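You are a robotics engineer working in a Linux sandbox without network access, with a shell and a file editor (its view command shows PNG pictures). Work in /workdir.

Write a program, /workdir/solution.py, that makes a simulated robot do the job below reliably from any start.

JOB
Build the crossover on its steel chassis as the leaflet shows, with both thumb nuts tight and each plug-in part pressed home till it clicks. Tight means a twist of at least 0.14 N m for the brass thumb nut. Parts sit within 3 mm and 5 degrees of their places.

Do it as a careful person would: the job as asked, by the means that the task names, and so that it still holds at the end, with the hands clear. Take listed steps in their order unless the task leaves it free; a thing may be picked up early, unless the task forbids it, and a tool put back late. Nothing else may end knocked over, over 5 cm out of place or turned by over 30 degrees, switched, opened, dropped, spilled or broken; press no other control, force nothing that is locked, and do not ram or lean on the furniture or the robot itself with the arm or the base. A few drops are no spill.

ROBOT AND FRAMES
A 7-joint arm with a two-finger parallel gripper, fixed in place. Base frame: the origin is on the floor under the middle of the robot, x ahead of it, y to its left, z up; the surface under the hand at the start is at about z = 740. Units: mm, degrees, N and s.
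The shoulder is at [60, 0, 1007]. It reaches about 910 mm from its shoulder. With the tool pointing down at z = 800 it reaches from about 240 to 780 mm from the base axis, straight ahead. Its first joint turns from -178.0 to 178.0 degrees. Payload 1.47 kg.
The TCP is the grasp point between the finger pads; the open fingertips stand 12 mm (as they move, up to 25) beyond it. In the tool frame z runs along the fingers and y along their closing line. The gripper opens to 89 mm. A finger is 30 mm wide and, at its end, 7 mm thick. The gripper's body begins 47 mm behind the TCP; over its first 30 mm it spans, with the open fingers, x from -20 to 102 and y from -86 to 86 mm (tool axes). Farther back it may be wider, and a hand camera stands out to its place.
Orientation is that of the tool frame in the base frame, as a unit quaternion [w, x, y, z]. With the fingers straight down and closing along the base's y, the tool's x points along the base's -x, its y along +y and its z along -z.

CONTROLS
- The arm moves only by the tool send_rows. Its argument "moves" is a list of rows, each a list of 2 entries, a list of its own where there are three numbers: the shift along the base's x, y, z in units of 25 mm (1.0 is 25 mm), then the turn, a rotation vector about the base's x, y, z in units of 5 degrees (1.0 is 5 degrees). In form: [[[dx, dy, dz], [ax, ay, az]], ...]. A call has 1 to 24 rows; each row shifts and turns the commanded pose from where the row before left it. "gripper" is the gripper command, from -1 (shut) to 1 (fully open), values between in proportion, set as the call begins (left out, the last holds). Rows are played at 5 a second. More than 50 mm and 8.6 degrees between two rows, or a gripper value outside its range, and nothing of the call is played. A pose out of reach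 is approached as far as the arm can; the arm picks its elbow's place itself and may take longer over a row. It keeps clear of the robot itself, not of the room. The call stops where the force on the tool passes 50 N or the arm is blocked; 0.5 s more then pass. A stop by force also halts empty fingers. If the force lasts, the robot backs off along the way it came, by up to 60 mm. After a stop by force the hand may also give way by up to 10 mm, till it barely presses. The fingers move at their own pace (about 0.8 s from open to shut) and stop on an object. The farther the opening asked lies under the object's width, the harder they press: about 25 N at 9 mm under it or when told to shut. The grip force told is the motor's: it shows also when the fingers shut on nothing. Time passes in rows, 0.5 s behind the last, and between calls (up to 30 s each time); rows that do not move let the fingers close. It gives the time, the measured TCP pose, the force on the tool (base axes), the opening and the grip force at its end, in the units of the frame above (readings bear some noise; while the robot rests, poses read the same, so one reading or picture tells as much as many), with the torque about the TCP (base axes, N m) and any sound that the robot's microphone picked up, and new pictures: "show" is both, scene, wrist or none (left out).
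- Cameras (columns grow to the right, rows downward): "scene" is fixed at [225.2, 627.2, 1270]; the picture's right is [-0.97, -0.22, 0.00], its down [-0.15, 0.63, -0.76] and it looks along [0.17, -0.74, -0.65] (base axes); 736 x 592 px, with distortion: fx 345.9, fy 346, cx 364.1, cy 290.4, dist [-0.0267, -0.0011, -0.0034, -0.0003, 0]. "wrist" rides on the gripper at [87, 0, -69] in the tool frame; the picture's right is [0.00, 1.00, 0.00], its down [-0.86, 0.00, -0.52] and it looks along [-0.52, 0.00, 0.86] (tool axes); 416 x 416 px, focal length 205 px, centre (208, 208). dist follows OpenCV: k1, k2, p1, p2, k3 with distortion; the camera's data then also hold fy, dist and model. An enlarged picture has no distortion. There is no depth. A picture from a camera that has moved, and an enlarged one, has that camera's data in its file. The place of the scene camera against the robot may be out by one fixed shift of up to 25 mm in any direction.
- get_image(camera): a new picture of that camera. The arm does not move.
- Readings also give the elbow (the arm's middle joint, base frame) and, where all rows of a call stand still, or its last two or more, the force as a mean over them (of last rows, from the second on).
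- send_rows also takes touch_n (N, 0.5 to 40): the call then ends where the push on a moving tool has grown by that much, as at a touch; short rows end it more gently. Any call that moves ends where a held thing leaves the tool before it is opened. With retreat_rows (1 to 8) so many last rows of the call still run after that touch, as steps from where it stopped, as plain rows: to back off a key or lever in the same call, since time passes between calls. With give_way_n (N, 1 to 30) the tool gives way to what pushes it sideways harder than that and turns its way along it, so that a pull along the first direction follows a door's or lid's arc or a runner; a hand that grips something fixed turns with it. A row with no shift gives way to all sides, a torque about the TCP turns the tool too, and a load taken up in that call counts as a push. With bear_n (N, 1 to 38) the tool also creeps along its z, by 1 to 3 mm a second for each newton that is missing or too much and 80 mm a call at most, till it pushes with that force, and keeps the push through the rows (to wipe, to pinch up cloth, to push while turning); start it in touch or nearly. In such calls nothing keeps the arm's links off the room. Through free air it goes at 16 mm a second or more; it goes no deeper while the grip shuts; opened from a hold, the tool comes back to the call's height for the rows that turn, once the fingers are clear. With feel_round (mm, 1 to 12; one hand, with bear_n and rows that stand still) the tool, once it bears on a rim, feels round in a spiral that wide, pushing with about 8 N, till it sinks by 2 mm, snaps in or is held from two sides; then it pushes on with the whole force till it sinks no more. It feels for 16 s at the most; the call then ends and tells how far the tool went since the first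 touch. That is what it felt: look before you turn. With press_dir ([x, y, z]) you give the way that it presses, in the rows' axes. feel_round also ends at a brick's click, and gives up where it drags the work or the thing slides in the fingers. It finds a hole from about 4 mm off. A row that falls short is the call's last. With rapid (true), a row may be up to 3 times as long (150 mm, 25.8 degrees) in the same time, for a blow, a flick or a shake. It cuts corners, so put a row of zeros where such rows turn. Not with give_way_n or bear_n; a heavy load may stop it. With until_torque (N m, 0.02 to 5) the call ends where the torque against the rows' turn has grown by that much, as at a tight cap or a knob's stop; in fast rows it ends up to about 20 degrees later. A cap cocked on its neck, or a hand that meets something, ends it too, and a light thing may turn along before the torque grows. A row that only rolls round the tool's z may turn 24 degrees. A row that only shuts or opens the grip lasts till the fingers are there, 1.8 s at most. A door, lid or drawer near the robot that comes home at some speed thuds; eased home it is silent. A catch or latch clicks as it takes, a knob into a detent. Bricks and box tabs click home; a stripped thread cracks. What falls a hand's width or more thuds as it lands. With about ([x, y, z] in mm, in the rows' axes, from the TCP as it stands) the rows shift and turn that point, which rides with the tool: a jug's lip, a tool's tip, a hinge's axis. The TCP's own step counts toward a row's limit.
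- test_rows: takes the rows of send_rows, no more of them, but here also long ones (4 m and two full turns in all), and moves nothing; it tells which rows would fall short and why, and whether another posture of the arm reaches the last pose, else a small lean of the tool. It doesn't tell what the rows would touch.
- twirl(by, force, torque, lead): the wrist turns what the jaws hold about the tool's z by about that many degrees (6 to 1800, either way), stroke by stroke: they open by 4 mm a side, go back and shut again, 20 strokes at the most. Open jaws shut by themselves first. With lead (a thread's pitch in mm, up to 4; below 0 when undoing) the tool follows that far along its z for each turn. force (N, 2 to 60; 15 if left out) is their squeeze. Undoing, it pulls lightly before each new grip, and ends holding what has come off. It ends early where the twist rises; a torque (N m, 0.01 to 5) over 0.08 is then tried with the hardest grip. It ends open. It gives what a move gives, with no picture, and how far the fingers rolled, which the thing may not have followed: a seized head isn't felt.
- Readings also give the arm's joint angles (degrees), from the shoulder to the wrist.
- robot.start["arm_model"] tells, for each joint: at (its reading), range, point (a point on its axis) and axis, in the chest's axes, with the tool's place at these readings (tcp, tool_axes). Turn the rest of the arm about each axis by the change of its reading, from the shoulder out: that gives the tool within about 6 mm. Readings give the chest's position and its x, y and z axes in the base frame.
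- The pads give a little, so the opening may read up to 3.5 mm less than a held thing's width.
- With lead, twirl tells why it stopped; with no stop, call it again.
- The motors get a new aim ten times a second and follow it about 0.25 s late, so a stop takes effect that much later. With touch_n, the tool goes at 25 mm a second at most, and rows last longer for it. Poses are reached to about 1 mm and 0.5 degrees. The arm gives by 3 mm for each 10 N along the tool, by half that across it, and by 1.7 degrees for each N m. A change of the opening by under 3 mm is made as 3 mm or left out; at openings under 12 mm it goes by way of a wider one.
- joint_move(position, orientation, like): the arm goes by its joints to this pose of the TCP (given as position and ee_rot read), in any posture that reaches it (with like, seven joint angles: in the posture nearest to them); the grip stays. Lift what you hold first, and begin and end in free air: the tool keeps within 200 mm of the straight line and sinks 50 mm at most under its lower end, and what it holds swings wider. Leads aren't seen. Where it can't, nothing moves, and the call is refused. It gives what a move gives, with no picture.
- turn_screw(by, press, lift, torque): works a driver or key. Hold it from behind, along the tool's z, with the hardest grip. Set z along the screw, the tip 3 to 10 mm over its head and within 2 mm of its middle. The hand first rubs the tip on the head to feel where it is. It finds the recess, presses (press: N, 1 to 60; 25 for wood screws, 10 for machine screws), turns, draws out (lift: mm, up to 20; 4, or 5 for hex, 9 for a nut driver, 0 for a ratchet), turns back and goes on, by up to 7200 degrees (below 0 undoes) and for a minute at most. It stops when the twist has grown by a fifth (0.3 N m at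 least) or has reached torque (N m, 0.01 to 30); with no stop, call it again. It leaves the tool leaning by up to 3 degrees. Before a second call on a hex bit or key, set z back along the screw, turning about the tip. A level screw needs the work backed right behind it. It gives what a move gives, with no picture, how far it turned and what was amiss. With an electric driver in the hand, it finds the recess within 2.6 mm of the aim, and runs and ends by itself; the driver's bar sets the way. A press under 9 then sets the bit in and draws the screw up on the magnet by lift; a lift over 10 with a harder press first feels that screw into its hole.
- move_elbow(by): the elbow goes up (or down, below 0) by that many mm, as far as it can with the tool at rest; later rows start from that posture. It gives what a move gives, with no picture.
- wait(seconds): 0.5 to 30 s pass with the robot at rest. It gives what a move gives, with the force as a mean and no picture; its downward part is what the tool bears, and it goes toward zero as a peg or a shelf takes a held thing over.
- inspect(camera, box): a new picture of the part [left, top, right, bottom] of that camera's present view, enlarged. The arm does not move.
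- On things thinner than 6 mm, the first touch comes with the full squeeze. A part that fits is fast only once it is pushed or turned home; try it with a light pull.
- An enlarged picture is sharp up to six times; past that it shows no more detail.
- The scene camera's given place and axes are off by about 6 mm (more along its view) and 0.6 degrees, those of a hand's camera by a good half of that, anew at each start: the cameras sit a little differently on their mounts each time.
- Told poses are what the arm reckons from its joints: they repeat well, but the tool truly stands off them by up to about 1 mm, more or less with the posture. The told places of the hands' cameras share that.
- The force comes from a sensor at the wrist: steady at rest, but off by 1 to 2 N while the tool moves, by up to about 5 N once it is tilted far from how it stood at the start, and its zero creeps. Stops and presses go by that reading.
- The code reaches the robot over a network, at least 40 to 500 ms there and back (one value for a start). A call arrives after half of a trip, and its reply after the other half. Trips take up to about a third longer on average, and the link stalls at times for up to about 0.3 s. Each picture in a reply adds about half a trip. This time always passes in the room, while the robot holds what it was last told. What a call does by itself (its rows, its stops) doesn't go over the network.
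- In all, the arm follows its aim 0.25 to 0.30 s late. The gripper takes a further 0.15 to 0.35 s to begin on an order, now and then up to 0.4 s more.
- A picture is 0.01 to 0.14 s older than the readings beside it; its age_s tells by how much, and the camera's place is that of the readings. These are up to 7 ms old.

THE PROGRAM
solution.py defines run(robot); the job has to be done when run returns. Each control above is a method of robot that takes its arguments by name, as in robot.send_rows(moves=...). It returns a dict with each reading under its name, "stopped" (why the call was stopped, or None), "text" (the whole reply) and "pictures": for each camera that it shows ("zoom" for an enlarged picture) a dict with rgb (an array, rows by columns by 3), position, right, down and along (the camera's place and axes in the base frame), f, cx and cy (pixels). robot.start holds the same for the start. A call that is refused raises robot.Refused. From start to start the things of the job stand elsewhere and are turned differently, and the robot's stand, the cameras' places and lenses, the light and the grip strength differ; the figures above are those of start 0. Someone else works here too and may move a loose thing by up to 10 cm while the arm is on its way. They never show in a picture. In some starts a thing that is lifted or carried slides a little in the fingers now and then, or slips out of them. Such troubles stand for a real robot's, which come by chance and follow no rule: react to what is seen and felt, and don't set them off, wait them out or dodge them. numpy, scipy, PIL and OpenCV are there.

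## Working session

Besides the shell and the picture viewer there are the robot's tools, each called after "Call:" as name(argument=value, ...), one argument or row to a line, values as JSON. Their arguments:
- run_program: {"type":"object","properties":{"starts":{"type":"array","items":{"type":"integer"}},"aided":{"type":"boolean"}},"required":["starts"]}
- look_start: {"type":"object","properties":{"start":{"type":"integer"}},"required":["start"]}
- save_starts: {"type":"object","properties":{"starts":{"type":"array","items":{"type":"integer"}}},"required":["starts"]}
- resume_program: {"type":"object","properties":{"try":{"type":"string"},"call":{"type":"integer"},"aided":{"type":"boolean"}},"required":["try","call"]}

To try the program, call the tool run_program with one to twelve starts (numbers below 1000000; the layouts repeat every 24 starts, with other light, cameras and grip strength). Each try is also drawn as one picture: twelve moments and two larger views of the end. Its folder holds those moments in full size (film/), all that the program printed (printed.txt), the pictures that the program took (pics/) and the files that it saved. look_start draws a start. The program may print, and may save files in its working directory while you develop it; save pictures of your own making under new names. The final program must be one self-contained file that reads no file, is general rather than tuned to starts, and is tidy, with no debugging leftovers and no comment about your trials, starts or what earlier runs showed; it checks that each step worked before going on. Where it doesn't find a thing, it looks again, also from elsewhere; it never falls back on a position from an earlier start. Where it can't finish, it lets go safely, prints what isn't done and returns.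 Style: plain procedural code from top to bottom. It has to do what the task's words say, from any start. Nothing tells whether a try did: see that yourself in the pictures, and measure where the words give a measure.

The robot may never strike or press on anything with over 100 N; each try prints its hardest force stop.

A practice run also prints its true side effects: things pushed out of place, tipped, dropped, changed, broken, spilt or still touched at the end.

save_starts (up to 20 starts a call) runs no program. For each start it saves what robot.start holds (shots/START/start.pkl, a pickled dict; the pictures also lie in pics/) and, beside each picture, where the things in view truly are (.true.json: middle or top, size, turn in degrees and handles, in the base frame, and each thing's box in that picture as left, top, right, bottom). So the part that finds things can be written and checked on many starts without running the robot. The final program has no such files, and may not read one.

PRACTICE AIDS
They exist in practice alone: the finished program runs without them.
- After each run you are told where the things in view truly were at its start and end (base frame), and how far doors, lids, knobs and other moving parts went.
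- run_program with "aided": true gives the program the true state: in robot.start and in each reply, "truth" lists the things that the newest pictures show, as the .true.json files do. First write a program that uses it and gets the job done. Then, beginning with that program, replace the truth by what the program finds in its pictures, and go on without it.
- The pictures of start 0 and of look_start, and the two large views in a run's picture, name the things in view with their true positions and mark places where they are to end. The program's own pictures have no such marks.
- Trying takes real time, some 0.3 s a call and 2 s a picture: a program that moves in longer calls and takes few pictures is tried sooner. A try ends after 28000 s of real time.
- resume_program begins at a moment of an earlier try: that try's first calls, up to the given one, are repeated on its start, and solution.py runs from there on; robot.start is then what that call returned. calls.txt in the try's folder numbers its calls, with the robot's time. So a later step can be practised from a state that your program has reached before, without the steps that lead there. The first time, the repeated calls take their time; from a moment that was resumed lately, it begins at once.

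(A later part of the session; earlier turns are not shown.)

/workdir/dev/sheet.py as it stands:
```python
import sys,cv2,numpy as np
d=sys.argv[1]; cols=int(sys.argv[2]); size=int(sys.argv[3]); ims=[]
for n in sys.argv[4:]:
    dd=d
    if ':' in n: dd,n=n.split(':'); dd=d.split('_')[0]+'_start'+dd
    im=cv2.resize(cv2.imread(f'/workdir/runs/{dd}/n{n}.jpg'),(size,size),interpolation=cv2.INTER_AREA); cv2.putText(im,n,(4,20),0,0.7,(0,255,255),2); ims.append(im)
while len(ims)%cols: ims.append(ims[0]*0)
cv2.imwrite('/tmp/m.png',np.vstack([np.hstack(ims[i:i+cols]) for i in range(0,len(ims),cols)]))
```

```bash
cd /workdir && cat src/g_plan.py
```

```text
# ---------------------------------------------------------------- choosing grips and places

TILTS = (-33, -25, -17, -9, 0, 10, 20, 30, 45, 62)      # of the hand; above 0 the camera goes up
APPROACH = pose((0, 0, -45))


def closings(part):
    """The directions in which the fingers may close on a part, with its width and the points that the pads meet."""
    S, half, is_round = part.shape.solids[part.shape.grip]
    up = part.T[2, :3]
    ways = [turn(Z, heading(np.cross(Z, up)) + a) @ X for a in range(0, 360, 15)] if is_round else [X, -X, Y, -Y]
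    for way in (w for w in ways + [Z, -Z] if abs(w @ up) < 0.45):
        span = (half - 0.5) * (1 - np.abs(way) if not is_round else (0.6, 0.6, 0) if way[2] else Z)
        points = np.array(list(itertools.product(*(np.linspace(-s, s, 9 if s else 1) for s in span))))
        yield way, extent(2 * half, is_round, way), points


def extent(size, is_round, way):
    return size[2 * (abs(way[2]) > 0.9)] if is_round else np.abs(way) @ size


def outcomes(part, held, lean):
    """How a part that sits turned as held in the hand can be set down; at the tilt lean it would stand
    as it does. Gives for each way the handlings still to come, the tilt, and how far the part has to topple."""
    shape = part.shape
    for face in wrap(lean + np.array([0, 90, -90] if part.kind != 'board' else [0])):
        up, tilt = turn(Y, -face) @ -Z @ held, np.clip(face, TILTS[0], TILTS[-1])
        tipping = np.degrees(np.arctan2(extent(shape.size, shape.is_round, np.cross(up, held[1])), extent(shape.size, shape.is_round, up)))
        if abs(face - tilt) < 0.6 * tipping:
            yield 2 - round(up[2]) + 0.3 * (tipping < 26), tilt, abs(face - tilt)


def ways_to_take(part, spare):
    """All the grips on a part, each with a cost by its bite and by the work that it leaves.
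    A grip that takes the part straight to its seat keeps the fingertips spare mm above the part's underside.
    At the edge of the arm's reach, or among fitted parts, the fingers may come in askew and turn the part as they close."""
    shape, plans = part.shape, []
    S = shape.solids[shape.grip][0]
    middle, floor = apply(part.T, S[:3, 3]), underside(placed(part.T, shape.solids))
    aside, deep = (a.ravel() for a in np.meshgrid(np.arange(-16, 17, 4), np.arange(-20, 21, 1.0)))
    skews = [(0, 0)] + [(by, 0) for by in (7, 13, 19) if radius(middle) > 690]
    skews += [(0, by) for by in (-40, -20, 20, 40) if world.board.fitted and perched(part.T)]
    for (way, width, points), (slant, twist) in itertools.product(closings(part), skews):
        radial, skew = part.T[:3, :3] @ way @ turn(Z, bearing(middle)) @ X, slant + abs(twist)
        if slant and (abs(radial) < 0.5 or (shape.is_round and not way[2] and abs(part.T[2, 2]) < 0.7)):
            continue
        turned = turn(Z, twist) @ turn(np.cross(part.T[:3, :3] @ way, Z), slant * np.sign(radial)) @ part.T[:3, :3]
        y = turned @ way
        z = unit(y[2] * y - Z)
        up = turned[:, 2] if not way[2] else -z if shape.is_round else max([*turned.T, *-turned.T], key=lambda axis: axis[2])
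        square = np.degrees(np.arctan2(-up @ np.cross(y, z), -up @ z))
        level = angle(turned[:, 2], Z) < 7 and not skew and (shape.is_round or abs(way[1]) > 0.9)
        for tilt in [square] * bool(level) + list(TILTS):
            R = np.c_[np.cross(y, z), y, z] @ turn(Y, tilt)
            q = points @ turned.T @ R
            depths = np.minimum(deep[:, None] - q[:, 2], 15 - np.abs(aside[:, None] - q[:, 0]))
            bite, covered = depths.max(1), depths > 0.5
            lever = np.linalg.norm(covered @ q, axis=1) / np.maximum(covered.sum(1), 1)
            over = middle[2] + R[2, 0] * aside + R[2, 2] * deep - 15 * abs(R[2, 0]) - (width / 2 + 12) * abs(R[2, 1]) - floor
            cost = 10 / np.clip(bite, 1, 9) + 2 * (1 - covered.mean(1)) + 0.08 * lever + 0.025 * abs(tilt) + 0.6 * skew
            for steps, lean, topple in [(0, 0, 0)] if tilt is square else outcomes(part, R.T @ turned, tilt - square):
                down = tool_pose((0, 0, 0), 0, lean)[:3, :3]
                under = underside(placed(pose(R=down @ R.T @ turned) @ inverse(S), shape.solids))
                left = down[2, 0] * aside + down[2, 2] * deep - 15 * abs(down[2, 0]) - under
                total = cost + 12 * steps + 0.12 * topple + np.abs(aside) * (0.03 if steps else 0.5) + np.maximum(2.5 - left, 0) ** 1.5
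                good = (bite >= 2.5) & (over > 1.2) & (left > (-1.5 if steps else spare)) & (deep - q[:, 2].min() < 33)
                for i in np.flatnonzero(good & ((aside == 0) | (steps > 0) | (part.kind != 'nut'))):
                    T = pose(middle + R @ (aside[i], 0, deep[i] - fingertip(width)), R)
                    plans.append(SimpleNamespace(cost=total[i], T=T, width=width, bite=bite[i], play=0.4 * skew, direct=not steps, lean=lean))
    return sorted(plans, key=lambda plan: plan.cost)


def nearby(point, reach, *left_out):
    return [solid for solid in solids_but(*left_out) if distance([solid], point[None])[0] < reach]


def reachable(T):
    return all(posture(at) is not None for at in (T, raised(T)))


def failures_at(T):
    return sum(np.allclose(T, other, atol=12) and angle(T[:3, 0], other[:3, 0]) < 25 for other in world.failed_poses)


def choose_grip(part, seat):
    """The best way to take a part: straight to its seat if that can be done, else to a better place. None if there is no way."""
    solids, best, usable = nearby(part.T[:3, 3], 170), None, {}
    for plan in ways_to_take(part, seat.spare if seat else 99):
        if best and plan.cost > best.cost:
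            break
        key = (plan.direct, *plan.T[:3, :3].round(2).ravel())
        if key not in usable:
            usable[key] = reachable(plan.T) and (not plan.direct or at_seat(part, inverse(plan.T) @ part.T, plan.width, seat) is not None)
        for gap in (10, 6) if usable[key] else ():
            opening = plan.width + plan.play + gap
            room = clearance(plan.T @ pose(Z * (fingertip(plan.width) - fingertip(opening))), opening, solids)
            if room > 0.8 and clearance(plan.T @ APPROACH, opening, solids) > 2:
                cost = plan.cost + 2 * max(2.5 - room, 0) + (gap < 10) + intrusion(plan.T, opening) + 5 * failures_at(plan.T)
                cost += 0.01 * abs(roll_of(plan.T))
                if (not best or cost < best.cost) and reachable(plan.T) and reachable(plan.T @ APPROACH):
                    best = SimpleNamespace(**{**vars(plan), 'cost': cost, 'opening': opening})
                if room > 2.5:
                    break
    return best


def at_seat(part, hold, width, seat):
    """How to turn a part on its seat so that the hand has room there, or None."""
    spins = (0,) if part.kind == 'board' else range(0, 360, 15 if part.shape.is_round else 180)
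    solids, choices = nearby(apply(seat.plate.T, seat.place), 170, part), []
    for spin in spins:
        T = seat.plate.T @ pose(seat.place, turn(Z, spin)) @ inverse(hold)
        room = clearance(T, width + 8, solids)
        if room > 0.5:
            outside = np.linalg.norm((T @ CAMERA - seat.plate.T)[:2, 3]) * (part.kind != 'nut')
            choices.append((2 * max(4 - room, 0) + 0.02 * abs(roll_of(T)) + 0.02 * outside, spin, T))
    return next((spin for _, spin, T in sorted(choices, key=lambda choice: choice[0]) if reachable(T)), None)


def plan_push(part):
    """How to push a part with one fingertip to where the fingers can best come down round it: the hand's pose, opening and shift."""
    points, solids = apply(part.T, part.shape.edges[:, 0]), nearby(part.T[:3, 3], 170, part)
    walls = [(S, half, is_round) for S, half, is_round in solids if S[2, 3] + half[2] > points[:, 2].min() + 2]
    crown = np.r_[part.T[:2, 3], points[:, 2].max()]

    def gap(shift):
        return min(distance(walls, points + shift).min(), -on_map(world.clutter, points + shift).max())

    def room(shift):
        grips = [(heading(part.T[:3, :3] @ way) + 90, width + 10) for way, width, _ in closings(part)]
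        return max((clearance(tool_pose(crown + shift + Z * (fingertip(w) - 6), yaw), w, solids) for yaw, w in grips), default=0)

    shifts = [shift for length in (7, 14, 21, 30) for shift in compass(length, 16)
              if min(gap(shift * share) for share in (0.25, 0.5, 0.75, 1)) > min(gap(0), 0) - 1]
    for shift, width, yaw in itertools.product(sorted(shifts, key=room, reverse=True), (20, 55, OPEN), range(0, 360, 15)):
        R, way = tool_pose(crown, yaw)[:3, :3], unit(shift)
        behind = ((crown - points) @ way).max() + np.abs(way @ R) @ (15, 3.5, 0) + 2
        T = pose(crown - way * behind + R @ (0, width / 2 + 3.5, 6 - fingertip(width)), R)
        path = [shifted(T, (shift + 2 * way) * share) for share in (0, 0.5, 1)]
        if clearance(T, width, placed(part.T, part.shape.solids)) > 1 and all(clearance(at, width, solids) > 0.8 for at in path):
            if reachable(T):
                return T, width, shift + 2 * way
    raise Setback(f'the {part.kind} cannot be gripped where it lies')


def shadow(T, shape):
    """Points all over the patch of bench that a thing covers."""
    hull = cv2.convexHull(np.float32(apply(T, shape.edges[:, 0])[:, :2]), clockwise=False)[:, 0]
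    hull = cv2.approxPolyDP(hull, 1.0, True)[:, 0]
    rim = np.concatenate([np.linspace(a, b, 2 + int(np.linalg.norm(b - a) / 10)) for a, b in zip(hull, np.roll(hull, 1, 0))])
    grid = itertools.product(*map(np.arange, hull.min(0) + 5, hull.max(0), (12, 12)))
    return np.array([*rim, *(point for point in grid if cv2.pointPolygonTest(hull, tuple(map(float, point)), False) > 0)])


def free_place(lean):
    """A pose of the hand, tilted by lean, that sets the held part down on bare bench with room all round.
    A part on its side wants its top away from the robot and clear of clutter, as the hand will come from there.
    The board keeps off the place that it came from; it may lap a little over a mat or the bench's near edge."""
    part, choices, beyond = arm.held, [], world.clutter > 0
    if part is world.board:
        taken = beyond & np.roll(beyond, -15, 0) | footprints([t for t in world.things if t.kind not in MATS], 0)
    else:
        taken = beyond | footprints([t for t in world.things + world.kept_free if t is not part], 0)
    room, off_mats = room_round(taken), room_round(footprints([t for t in world.things if t.kind in MATS], 0))
    places = cell_points(world.table)[::6, ::6][np.minimum(room, off_mats)[::6, ::6] > 15]
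    places = places[(radius(places) > 310) & (radius(places) < 660)]
    bearings = np.array([bearing(place) for place in places])
    for yaw in range(0, 360, 15):
        T = tool_pose((0, 0, 0), yaw, lean)
        lowest = min(underside(placed(T @ arm.hold, part.shape.solids)), underside(placed(T, finger_solids(arm.width))) - 1.2)
        T = shifted(T, -(T @ arm.hold)[:3, 3] * (1, 1, 0) - Z * lowest)
        covered, top = places[:, None, :2] + shadow(T @ arm.hold, part.shape), (T @ arm.hold)[:3, 2]
        free, lap = on_map(room, covered).min(1), np.maximum(5 - on_map(off_mats, covered).min(1), 0)
        cost = (200 / np.maximum(free + 5, 1) - 5 * np.minimum(free, 0) + 0.25 * lap + 0.01 * np.abs(radius(places) - 480)
                + 0.003 * np.linalg.norm(places - arm.T[:3, 3], axis=1) + 0.005 * np.abs(wrap(yaw - bearings)))
        if abs(top[2]) < 0.5:
            cost += 0.05 * np.maximum(np.abs(wrap(heading(top) - bearings)) - 70, 0)
            cost += 0.1 * np.maximum(on_map(world.clutter, places[:, None] + 130 * top)[:, 0] + 40, 0)
        for other in world.failed_poses:
            cost += 3 * (angle(T[:3, 0], other[:3, 0]) < 25) + 3 * (np.linalg.norm(places - other[:3, 3], axis=1) < 70)
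        choices += [(cost[i], shifted(T, places[i])) for i in np.argsort(cost)[:150]]
    best = (np.inf, None)
    for cost, T in sorted(choices, key=lambda choice: choice[0]):
        if cost > best[0]:
            break
        cost += 0.2 * intrusion(T, arm.width)
        if cost < best[0] and reachable(T) and clearance(T, arm.width + 14, nearby(T[:3, 3], 320, part)) > 0.3:
            best = (cost, T)
    if best[1] is None:
        raise Setback(f'there is no room to set the {part.kind} down')
    return best[1]
```

```bash
cd /workdir && cat src/d_arm.py | sed -n 1,200p; cat dev/lib.py; cat /tmp/t1.py; grep '^\*' runs/025_start137/trace.txt | tail -60 | head -30
```

```text
# ---------------------------------------------------------------- the arm and the hand

class Setback(Exception):
    """Something did not go as planned; the step is tried again from a new look."""


arm = SimpleNamespace()       # the robot, its last readings, its commanded pose and what it holds
world = SimpleNamespace()     # what is known of the bench

CELL, CORNER = 2.0, np.array([180.0, -640.0])      # maps of the bench, x along their rows
CELLS = np.stack(np.meshgrid(np.arange(420), np.arange(740), indexing='ij'), -1) * CELL + CORNER
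OPEN = 88.8
CAMERA = pose((86.7, 0, -69.5), turn(Z, 90) @ turn(X, -31.13))
DOWN = np.diag([1.0, -1.0, -1.0])     # fingers down, camera on the far side
MARGINS = np.array([8, 8, 8, 8, 75, 8, 16])      # kept from the joints' limits


def fingertip(width):
    """How far the fingertips stand beyond the TCP; they swing on 55 mm links."""
    return float(np.sqrt(55 ** 2 - (width / 2 - 9) ** 2) - 30.1)


def finger_solids(width):
    tip, solids = fingertip(width), []
    for side in (-1, 1):
        for low, high, inner, outer, across in ((0, 19, 0, 7, 30), (19, 38, 0, 13, 31), (38, 70, 1, 33, 22)):
            middle = (0, side * (width + inner + outer) / 2, tip - (low + high) / 2)
            solids.append(block(middle, (across, outer - inner, high - low)))
    return solids


def body_solids(width):
    """The linkage, the housing, the wrist, the camera with its bracket, and the cable's plug."""
    return [block((0, 0, -70), (44, max(width + 84, 100), 46)), block((0, 0, -122), (72, 96, 90)), block((0, 0, -230), (90, 90, 126)),
            block((86, 0, -77), (36, 44, 40)), block((55, 0, -110), (50, 24, 44)), block((-45, 0, -114), (26, 30, 40))]


def skin(solids, gap):
    """Points all over the faces of some boxes."""
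    points = []
    for S, half, _ in solids:
        grid = np.stack(np.meshgrid(*(np.linspace(-h, h, int(np.ceil(2 * h / gap)) + 1) for h in half)), -1).reshape(-1, 3)
        points.append(apply(S, grid[np.isclose(np.abs(grid), half).any(1)]))
    return np.concatenate(points)


def forward(joints):
    """The tool's pose, and a point on each joint's axis with that axis."""
    turns = Rotation.from_rotvec(arm.axes * np.radians(joints - arm.rest)[:, None]).as_matrix()
    T, points, axes = np.eye(4), [], []
    for point, axis, R in zip(arm.points, arm.axes, turns):
        points.append(apply(T, point))
        axes.append(T[:3, :3] @ axis)
        T = T @ pose(point - R @ point, R)
    return T @ arm.rest_tool, np.array(points), np.array(axes)


def tool_pose(p, yaw, tilt=0.0):
    """Fingers down with the camera towards the heading yaw; a positive tilt raises the camera."""
    return pose(p, turn(Z, yaw) @ turn(Y, -tilt) @ DOWN)


def bearing(p):
    return heading(p - arm.points[0])


def radius(p):
    return np.linalg.norm((p - arm.points[0])[..., :2], axis=-1)


def roll_of(T):
    """How far the tool is rolled from the arm's own heading."""
    return wrap(heading(swing(T[:3, 2], -Z) @ T[:3, 0]) - bearing(T[:3, 3]))


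def posture(T):
    """Joint angles that reach T with the elbow up and clear of all limits, or None."""
    roll = roll_of(T)
    if abs(roll) > 160 or radius(T[:3, 3] - 247 * T[:3, 2]) > 720:
        return None
    joints, free = np.array([bearing(T[:3, 3]), 30, 0, 90, 0, 60, -roll]), [0, 1, 3, 4, 5, 6]
    for _ in range(30):
        at, points, axes = forward(joints)
        miss = np.r_[T[:3, 3] - at[:3, 3], 300 * rotvec(T[:3, :3] @ at[:3, :3].T)]
        if np.linalg.norm(miss) < 0.5:
            within = (joints > arm.limits[:, 0] + MARGINS) & (joints < arm.limits[:, 1] - MARGINS)
            wrist_free = np.linalg.norm(points[5] - points[1]) < 636 and points[5, 2] > world.table + 105
            return joints if within.all() and wrist_free else None
        J = np.c_[np.cross(axes, at[:3, 3] - points), 300 * axes].T[:, free]
        step = np.degrees(np.linalg.solve(J.T @ J + 100 * np.eye(6), J.T @ miss))
        joints[free] += step * min(1, 20 / np.abs(step).max())
    return None


def read(reply):
    w, x, y, z = reply['ee_rot']
    arm.T = pose(reply['position'], Rotation.from_quat([x, y, z, w]).as_matrix())
    arm.joints, arm.width, arm.squeeze = np.array(reply['joint angles']), reply['grip_width'], reply['grasp_force']
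    arm.force, arm.text = np.array(reply['contact_force']), reply['text']
    return reply


def control(name, **arguments):
    """A call that leaves the tool wherever it comes to rest."""
    try:
        reply = read(getattr(arm.robot, name)(**arguments))
    except arm.robot.Refused as refusal:
        raise Setback(f'{name} was refused: {refusal}')
    arm.aim = arm.T
    return reply


def difference(a, b):
    """The step that nudges the pose a to b."""
    return np.r_[b[:3, 3] - a[:3, 3], rotvec(b[:3, :3] @ a[:3, :3].T)]


def leg(a, b, pace):
    """The rows that lead from a to b."""
    shift, spin = np.split(difference(a, b), 2)
    count = max(1, int(np.ceil(np.linalg.norm(shift) / pace)), int(np.ceil(np.degrees(np.linalg.norm(spin)) / 8.4)))
    return [[(shift / count / 25).tolist(), (np.degrees(spin) / count / 5).tolist()]] * count


def follow(goals, pace=45.0, width=None, **options):
    """Moves through the goals in straight lines, by pace mm a row. Gives why it stopped early, or None."""
    rows = [row for a, b in zip([arm.aim, *goals], goals) for row in leg(a, b, pace)]
    if width is not None:
        options['gripper'] = float(np.clip(2 * width / OPEN - 1, -1, 1))
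    for i in range(0, len(rows), 24):
        stopped = control('send_rows', moves=rows[i:i + 24], **options)['stopped']
        if stopped or 'out of reach' in arm.text:
            return stopped or 'out of reach'
    miss = difference(goals[-1], arm.T)
    arm.aim = nudged(goals[-1], miss * (0.3 if np.linalg.norm(miss[:3]) < 1.5 else 1.0))
    return None


def move(*goals, **options):
    stopped = follow(goals, **options)
    if stopped:
        raise Setback(f'a move was cut short: {stopped}')


def grip(width):
    move(arm.aim, width=width)


@functools.lru_cache(maxsize=None)
def hand_skin(width):
    """Points all over the hand, and the room that each wants beyond what the fingertips need."""
    solids = finger_solids(width) + body_solids(width)
    gaps = [3.5, 5, 8] * 2 + [9] * (len(solids) - 6)
    points = [skin([solid], gap) for solid, gap in zip(solids, gaps)]
    return np.concatenate(points), np.concatenate([np.full(len(p), 0.7 * (gap - 3.5)) for p, gap in zip(points, gaps)])


def clearance(T, width, solids):
    """How near the hand comes to the bench and to some solids."""
    points, slack = hand_skin(round(width))
    points = apply(T, points)
    low = points[:, 2] < max(world.table + 75, points[:, 2].min() + 1)
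    return (np.minimum(distance(solids, points[low]), points[low, 2] - world.table) - slack[low]).min()


def on_map(image, points):
    return sample(image, ((points[..., :2] - CORNER) / CELL)[..., ::-1]).reshape(points.shape[:-1])


def clutter_depths(points):
    """How deep points lie in the clutter round the work, sideways and from above; it may rise steeply."""
    inside = on_map(world.clutter, points) + 4
    return inside, world.table + np.clip(52 + 1.5 * inside, 0, 195) - points[:, 2]


def intrusion(T, width):
    return max(0.0, np.minimum(*clutter_depths(apply(T, hand_skin(round(width))[0][::5]))).max())


def raised(T):
    """T, lifted until the hand, with what it holds, passes over all that stands on the bench."""
    points = hand_skin(40)[0][::5]
    if arm.held:
        points = np.r_[points, apply(arm.hold, arm.held.shape.edges[:, 0])]
    points = apply(T, points)
    inside, under = clutter_depths(points)
    return shifted(T, Z * max(0.0, world.table + 80 - points[:, 2].min(), (under * (inside > -20)).max()))


def path_to(joints):
    """The tool's poses while all joints turn evenly to these angles."""
    return [forward(between)[0] for between in np.linspace(arm.joints, joints, 11)]


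def swing_to(goal, joints, halvings=2):
    """Goes by the joints, which leaves the elbow up; if that is refused, in halves, and at last by rows."""
    x, y, z, w = Rotation.from_matrix(goal[:3, :3]).as_quat().tolist()
    try:
        stopped = control('joint_move', position=goal[:3, 3].tolist(), orientation=[w, x, y, z], like=joints.tolist())['stopped']
import glob,pickle,sys,time
exec(''.join(open(f).read() for f in sorted(glob.glob('/workdir/src/[a-z]*.py'))))
np.set_printoptions(suppress=True,linewidth=200,precision=2)
def note(*a,**k): pass
def save(f,im): cv2.imwrite(f,np.ascontiguousarray(np.uint8(np.clip(im,0,255))[...,::-1]))
def draw(view,items,k=1.5,others=()):
    im=cv2.resize(np.uint8(view.rgb),None,fx=k,fy=k,interpolation=cv2.INTER_CUBIC)
    for shape,T in items:
        for p in outline(shape,T,view,others)[1]: cv2.circle(im,tuple(int(round(x)) for x in ((p+0.5)*k-0.5)*16),14,(255,0,255),-1,cv2.LINE_AA,4)
    return im
def sheet(ims,cols,size=None):
    ims=[cv2.resize(np.uint8(i),(size,size),interpolation=cv2.INTER_AREA) if size else i for i in ims]
    while len(ims)%cols: ims.append(ims[0]*0)
    save('/tmp/m.png',np.vstack([np.hstack(ims[i:i+cols]) for i in range(0,len(ims),cols)]))
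class Run:
    def __init__(s,name):
        s.L=pickle.load(open(f'/workdir/runs/{name}/log.pkl','rb')); s.E={e['n']:e for e in s.L['views']}; s.start=int(name.split('start')[1].split('_')[0])
        s.notes=[l.split() for l in open(f'/workdir/runs/{name}/trace.txt') if l.startswith('*')]
    def view(s,n):
        e=s.E[n]; v=as_view({**e['pic'],'rgb':cv2.imdecode(e['pic']['rgb'],1)},s.L['offset'],s.L['mount'])
        v.tool,v.width=v.told@inverse(CAMERA),e['width']; mask_hand(v); world.wood=s.L['wood']; set_tones(v); return v
    def state(s,n):
        wake(SimpleNamespace(start=pickle.load(open(f'/workdir/shots/{s.start%20}/start.pkl','rb')))); e=s.E[n]
        world.things=[thing(k,T) for k,T,f in e['things']]
        for t,x in zip(world.things,e['things']): t.fitted=x[2]
        world.board,world.chassis=world.things[:2]; world.clutter=np.float32(s.L['clutter']); world.failed_poses=[]; world.wood=s.L['wood']
        arm.T=arm.aim=e['T']; arm.mount=s.L['mount']; arm.width=e['width']
    def thing(s,n,kind): return [T for k,T,f in s.E[n]['things'] if k==kind]
def bundle(build,p,cases,reaches=(1.5,1,1,.7,.7,.5,.5),prior=1.0):
    """cases: [T,views,slack,others]; refines the dict p."""
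    keys=list(p); p0=np.array([p[k] for k in keys],float); x=p0.copy(); gone=[np.zeros(6) for _ in cases]
    for reach in reaches:
        shape=build(**dict(zip(keys,x))); pert=[build(**dict(zip(keys,x+1e-4*np.eye(len(x))[j]))) for j in range(len(x))]
        m=len(x); H=np.zeros((m+6*len(cases),)*2); g=np.zeros(len(H)); sup=[]
        for i,(T,views,slack,others) in enumerate(cases):
            a=m+6*i; st=0.5/np.r_[slack[:3],np.radians(slack[3:])]**2; H[a:a+6,a:a+6]+=np.diag(st); g[a:a+6]-=st*gone[i]
            for v in views:
                P,W,s,w=edge_equations(shape,T,v,reach,others)
                if not len(P): continue
                J=np.zeros((len(P),len(H))); J[:,a:a+6]=np.c_[W,np.cross(P-T[:3,3],W)]
                for j,sh in enumerate(pert):
                    Q=outline(sh,T,v,others)[0]
                    if len(Q)==len(P): J[:,j]=((Q-P)*W).sum(1)/1e-4
                H+=(J.T*w)@J; g+=J.T@(w*s); sup.append(w.mean())
        H[:m,:m]+=np.eye(m)*0.5/prior**2; g[:m]-=0.5/prior**2*(x-p0)
        d=np.linalg.solve(H,g); x+=d[:m]
        for i,c in enumerate(cases): c[0]=nudged(c[0],d[m+6*i:m+6*i+6]); gone[i]+=d[m+6*i:m+6*i+6]
    sd=np.sqrt(np.diag(np.linalg.inv(H))[:m])*0.25
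    print(' '.join(f'{k}={a:.2f}({b:.2f})' for k,a,b in zip(keys,x,sd)),'support %.2f'%np.mean(sup)); return dict(zip(keys,x))
exec(open('/workdir/dev/lib.py').read())
for name,ns in (('023_start126',(427,429)),('023_start129',(497,499))):
    R=Run(name); print([n for n in R.E if ns[0]-4<n<ns[1]+6])
    R.state(ns[0]); views=[R.view(n) for n in ns]; print(missing())
    t=time.time()
    ps=find_parts(missing(),views,plates_area(),base().T[2,3]+20)
    print([(p.kind,round(p.score,2),p.T[:3,3],p.T[:3,2]) for p in ps],time.time()-t)
    p=ps[0]; v2=[R.view(n) for n in (ns[1]+2,ns[1]+4)]
    s=recognise('nut',v2,p.T[:3,3],13.5,1.0); print(s.score,s.support,s.T[:3,3],s.T[:3,2],stands_free(s,[t for t in world.things if t.fitted]))
    s.T=rested(s,v2); world.things.append(s)
    seat=[x for x in seats() if x.kind=='nut'][0]
    pl=choose_grip(s,seat); print(pl and (pl.cost,pl.direct,pl.width,pl.bite,pl.opening,angle(pl.T[:3,2],-Z),pl.lean))
* 402 examine nut 0.58 [525.9 192.5 799.1] [0.15 0.31 0.94] 0.64 pic[90, 91]
* 406 seat nut 0.13 0.30 [-0.53 0.02 5.8] 1.59 pic[92, 93]
* 410 examine nut 0.62 [525.9 192.9 799.3] [0.13 0.32 0.94] 0.68 pic[94, 95]
* 410 plan nut [0.13 0.32 0.94] 14.1 False 14.5 0.73 14.0
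* 413 hover nut 0.67 [-0.06 -0.85 0.00] pic[96]
* 415 grip nut -0.40 [-0.04 -0.07 -0.80]
* 420 put nut [419.8 319.7 747.4] 0.89
* 427 examine nut 0.59 [420.4 319.5 747.0] [-0.00 0.01 1.00] 0.65 pic[97, 98]
* 427 plan nut [-0.00 0.00 1.00] 1.51 True 0 6.6 0.00
* 431 hover nut 0.69 [-0.39 0.22 0.00] pic[99]
* 433 grip nut -0.10 [0.15 0.36 0.93]
* 435 SETBACK a move was cut short: stopped in row 4: the held thing left the tool; the commanded pose is now the measured one
* 447 examine nut 0.54 [402.7 287.3 747.1] [-0.01 -0.00 -1.00] 0.59 pic[100, 101]
* 451 seat nut 0.09 0.00 [0.14 0.56 0.06] 0.49 pic[102, 103]
* 455 examine nut 0.36 [402.4 287.5 746.3] [-0.02 0.02 -1.00] 0.41 pic[104, 105]
* 455 plan nut [0.00 -0.00 -1.00] 39.4 False 62.0 -4.1 17.0
* 459 hover nut 0.70 [0.46 -0.76 0.00] pic[106]
* 461 grip nut 0.40 [0.06 0.72 -0.34]
* 465 SETBACK a swing was cut short: the held thing left the tool; the commanded pose is now the measured one
* 477 examine nut 0.51 [390.6 400.9 747.5] [0.01 -0.01 1.00] 0.64 pic[107, 108]
* 481 seat nut 0.08 0.00 [0.09 0.04 6.4] 0.78 pic[109, 110]
* 485 examine nut 0.38 [390.2 400.3 746.1] [0.01 0.02 1.00] 0.48 pic[111, 112]
* 485 plan nut [0.00 0.00 1.00] 1.45 True 0 -0.99 0.00
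* 489 hover nut 0.68 [0.30 0.28 0.00] pic[113]
* 491 grip nut 0.40 [-0.22 0.93 -0.17]
* 497 hold nut 0.53 [-0.07 0.04 0.08] [0.00 0.12 -0.00] pic[114]
* 498 plate board 0.79 [0.07 -0.14 1.07] pic[115, 116]
* 501 down 7.1 [-0.29 0.12] [0.70 1.20 0.90]
* 503 pull 0.10 [1.50 0.50 -0.40]
* 505 twirl 5.0 [-0.77 0.66 1.23] [0.60 0.20 0.80] 300.0
```

```bash
cd /workdir && cat src/i_job.py; ls runs/025_start137 | head -50; ls runs/025_start137/pics | tail -5
```

```text
# ---------------------------------------------------------------- the job

def seats():
    """The steps of the leaflet. A seat has its place on a plate, the height at which its part first
    meets it, and the height that the fingertips must leave free at the part's foot."""
    def seat(kind, plate, place, entry, spare, fix):
        return SimpleNamespace(kind=kind, plate=plate, place=np.array(place, float), entry=entry, spare=spare, fix=fix, approached=False)

    deck, steps = SPACER + BOARD, []
    steps += [seat('spacer', world.chassis, (x, y, SPACER / 2), PIN, 2, slip_on) for x, y in PINS]
    steps.append(seat('board', world.chassis, (0, 0, deck), STUDS['large coil'][2] - SPACER, 8, slip_on))
    for kind, (x, y, top) in STUDS.items():
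        steps.append(seat(kind, world.chassis, (x, y, deck + MODELS[kind].size[2] / 2), top - deck, 6, slip_on))
    for kind, (x, y, top) in STUDS.items():
        foot = deck + MODELS[kind].size[2]
        steps.append(seat('nut', world.chassis, (x, y, foot + MODELS['nut'].size[2] / 2), top - foot, 3.5, screw_on))
    steps += [seat(kind, world.board, (x, y, MODELS[kind].size[2] / 2), SOCKET, SOCKET + 3.5, plug_in) for kind, (x, y) in SOCKETS.items()]
    return steps


def set_aside(part):
    """Moves a loose thing to a free place; under the board more parts may come to light."""
    measure(part)
    was, plan = part.T[:3, 3], choose_grip(part, None)
    if not plan:
        raise Setback(f'the {part.kind} cannot be gripped where it lies')
    pick(part, plan)
    put_down()
    if part is world.board:
        world.uncovered = True
        world.things = [t for t in world.things if t.kind != 'spacer' or t.fitted or t.tries < 2]
        if missing():
            look_round(was, 190)


def draw_chassis_near():
    """Brings the chassis to where the hand can work on all of it from straight above."""
    sight(world.chassis)
    for _ in range(16):
        world.kept_free = []
        if not shortfall(world.chassis.T):
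            return
        at, pull, then, at_last = plan_drag()
        world.kept_free = [thing('chassis', then), thing('chassis', at_last)]
        for part in in_the_way(then):
            if np.linalg.norm((part.T - then)[:2, 3]) < np.linalg.norm((part.T - world.chassis.T)[:2, 3]) and choose_grip(part, None):
                set_aside(part)
        drag(at, pull, then)
    raise Setback('the chassis does not come nearer')


def clear_off(kind):
    """Takes off the chassis a board that did not go home, and whatever else has come to lie there but this kind of part."""
    if not world.board.fitted and world.board.score < FAINT:
        sight(world.board)
    if not world.board.fitted and perched(world.board.T):
        set_aside(world.board)
    for stray in [t for t in loose(*NEEDED) if t.kind != kind and perched(t.T)]:
        stray.tries += 1
        forget(stray) if stray.tries > 2 else set_aside(stray)


def find_loose(seat):
    """A part for a seat. If none is known that can be had, it is looked for under the board and all over the bench."""
    if seat.kind == 'spacer' and not world.uncovered and all(t.tries > 1 for t in loose('spacer')):
        set_aside(world.board)
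    if not loose(seat.kind):
        look_everywhere()
    if not loose(seat.kind):
        world.uncovered = world.searches % 3 > 0
        raise Setback(f'no {seat.kind} is to be seen')
    part = max(loose(seat.kind), key=lambda t: t.score - 0.15 * t.tries + perched(t.T))
    part.tries += 1
    if part.kind in NEEDED and part.tries > 4:
        lose(part)
        raise Setback(f'that may not be the {part.kind}')
    return part


def make_room(part):
    """Moves away the nearest loose thing beside a part that cannot be gripped, or else pushes the part itself."""
    gaps = [(distance(placed(t.T, t.shape.solids), part.T[None, :3, 3])[0], t) for t in loose('board', *NEEDED) if t is not part]
    for gap, other in sorted(gaps, key=lambda pair: pair[0]):
        if gap < 80 and choose_grip(other, None):
            return set_aside(other)
    push_free(part)


def fetch(part, seat):
    """Takes a part in a grip that suits its seat; if it has to be, the part is first set upright on the bench."""
    for _ in range(6):
        if part is world.board:
            sight(world.chassis)
        measure(part)
        plan = choose_grip(part, seat)
        if not plan:
            make_room(part)
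            continue
        note('plan', part.kind, part.T[:3, 2], plan.cost, plan.direct, plan.lean, roll_of(plan.T), angle(plan.T[:3, 2], -Z))
        pick(part, plan)
        if plan.direct:
            return
        put_down()
    raise Setback(f'the {part.kind} cannot be set upright')


def finish_in_place(part, seat):
    """A spacer or coil that has dropped home is left there, and a nut that stands on its stud is run down.
    Tells whether the part is fixed."""
    home = seat.plate.T @ pose(seat.place)
    height = (part.T - home)[2, 3]
    if angle(part.T[:3, 2], Z) > 4 or np.linalg.norm((part.T - home)[:2, 3]) > 2.5:
        return False
    part.T = shifted(home, Z * height)
    if seat.fix is slip_on:
        return height < 2.5
    plan = choose_grip(part, seat)
    if plan and plan.direct:
        grasp(part, plan)
        run_down(shifted(arm.T, -Z * height), height)
    return bool(plan and plan.direct)


def mount(seat):
    """Fixes a part on its seat; an earlier try may have left one there."""
    clear_off(seat.kind)
    if not world.board.fitted and shortfall(world.chassis.T) > 15:
        draw_chassis_near()
    part = dropped_on(seat) if seat.approached and seat.kind in ('spacer', 'nut', *STUDS) else None
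    if not part or not finish_in_place(part, seat):
        part = part or find_loose(seat)
        part.tries = max(part.tries, 1)
        fetch(part, seat)
        seat.fix(seat)
    part.fitted, world.searches, world.failed_poses = True, 0, []


def recover():
    """After a setback: frees the hand, and looks for what has been moved or dropped."""
    if arm.held:
        grip(0)
        if not slipped():
            put_down()
            sight(base())
        else:
            part, arm.held, T = arm.held, None, arm.T @ arm.hold
            part.T, part.score = shifted(T, Z * (world.table + (50 if perched(T) else 10) - T[2, 3])), 0.0
            if part is not world.board:
                lose(part)
            rise()
            follow([shifted(arm.aim, 40 * Z)], pace=20)
    while world.lost:
        look_round(world.lost.pop(), 260)


def persist(step, *arguments):
    """Does a step, trying again after each setback. Tells whether it was done."""
    for _ in range(10):
        try:
            recover()
            step(*arguments)
            return True
        except Setback as setback:
            note('SETBACK', setback)
            print(f'Setback: {setback}.')
    return False


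def get_ready():
    first = station(*STATIONS[2])
    swing_to(first, posture(first))
    calibrate_camera()
    survey()
    note('found', [(t.kind, t.score) for t in world.things], missing())


def stand_clear():
    """Lifts the hand away; a part for which no place was found is first lowered until it rests on something."""
    if not persist(rise, OPEN) and arm.held:
        follow([shifted(arm.aim, Z * (world.table - underside(placed(arm.aim @ arm.hold, arm.held.shape.solids))))], pace=5, touch_n=3)
        follow([arm.aim], width=arm.gripped + 14)
    follow([shifted(raised(arm.aim), 80 * Z)], pace=20)


def run(robot):
    wake(robot)
    undone = ['everything']
    if persist(get_ready) and persist(draw_chassis_near):
        steps = seats()
        while steps and persist(mount, steps[0]):
            steps.pop(0)
        undone = [seat.kind for seat in steps]
    stand_clear()
    print('Not done: ' + ', '.join(undone) if undone else 'The crossover is built.')
calls.txt
film
film.png
log.pkl
n1.jpg
n10.jpg
n100.jpg
n101.jpg
n102.jpg
n103.jpg
n104.jpg
n105.jpg
n106.jpg
n107.jpg
n108.jpg
n109.jpg
n11.jpg
n110.jpg
n111.jpg
n112.jpg
n113.jpg
n114.jpg
n115.jpg
n116.jpg
n117.jpg
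n118.jpg
n119.jpg
n12.jpg
n120.jpg
n121.jpg
n122.jpg
n123.jpg
n124.jpg
n125.jpg
n126.jpg
n127.jpg
n128.jpg
n129.jpg
n13.jpg
n130.jpg
n131.jpg
n132.jpg
n133.jpg
n134.jpg
n135.jpg
n136.jpg
n137.jpg
n138.jpg
n139.jpg
n14.jpg
630_zoom.png
632_zoom.json
632_zoom.png
634_zoom.json
634_zoom.png
```

```bash
cd /workdir && grep '^\*' runs/025_start137/trace.txt | tail -32 | head -14; python3 dev/sheet.py 025_start137 3 520 117 118 119 120 121 124; cat runs/025_start137/printed.txt | tail -22
```

```text
* 503 pull 0.10 [1.50 0.50 -0.40]
* 505 twirl 5.0 [-0.77 0.66 1.23] [0.60 0.20 0.80] 300.0
* 507 twirl 3.0 [0.63 0.06 0.83] [0.60 0.50 0.50] 720.0
* 509 twirl 1.02 [-0.37 0.26 0.03] [0.80 0.70 0.60] 720.0
* 511 twirl 0.09 [0.13 0.16 -0.35] [0.70 0.70 0.20] 332.0
* 513 twirl 0 [-0.27 0.46 -0.45] [1.00 0.70 0.30] 73.0
* 516 home nut 0.70 [0.03 0.08 1.70] 0.04 pic[117]
* 520 examine nut 0.38 [795.1 -219.9 748.4] [0.35 0.03 0.94] 0.43 pic[118, 119]
* 520 plan nut [0.35 0.03 0.94] 14.9 False 40.0 7.7 20.6
* 524 hover nut 0.71 [0.17 -0.12 -0.00] pic[120]
* 526 grip nut 0.40 [-0.23 -0.61 1.03]
* 528 SETBACK a move was cut short: stopped in row 4: the held thing left the tool; the commanded pose is now the measured one
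* 540 examine nut 0.50 [827.0 -222.4 746.5] [-0.00 -0.00 -1.00] 0.57 pic[121, 122]
* 544 examine nut 0.44 [826.6 -222.1 746.6] [0.00 -0.00 -1.00] 0.51 pic[123, 124]
Setback: the fingers did not close on the spacer as they should.
Setback: the spacer is not where it was.
practice topple [4.5 9.9 0.00]
Setback: the nut has slipped out.
Setback: a move was cut short: stopped in row 4: the held thing left the tool; the commanded pose is now the measured one.
Setback: a swing was cut short: the held thing left the tool; the commanded pose is now the measured one.
Setback: a move was cut short: stopped in row 4: the held thing left the tool; the commanded pose is now the measured one.
Setback: the nut cannot be gripped where it lies.
Setback: the nut cannot be gripped where it lies.
Setback: the nut cannot be gripped where it lies.
Setback: the nut cannot be gripped where it lies.
Setback: that may not be the nut.
Setback: the nut cannot be gripped where it lies.
Setback: the nut cannot be gripped where it lies.
Setback: the nut cannot be gripped where it lies.
Setback: the nut cannot be gripped where it lies.
Not done: nut, blue can, black can, yellow capacitor, red capacitor, white resistor, grey resistor, terminal plug
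```

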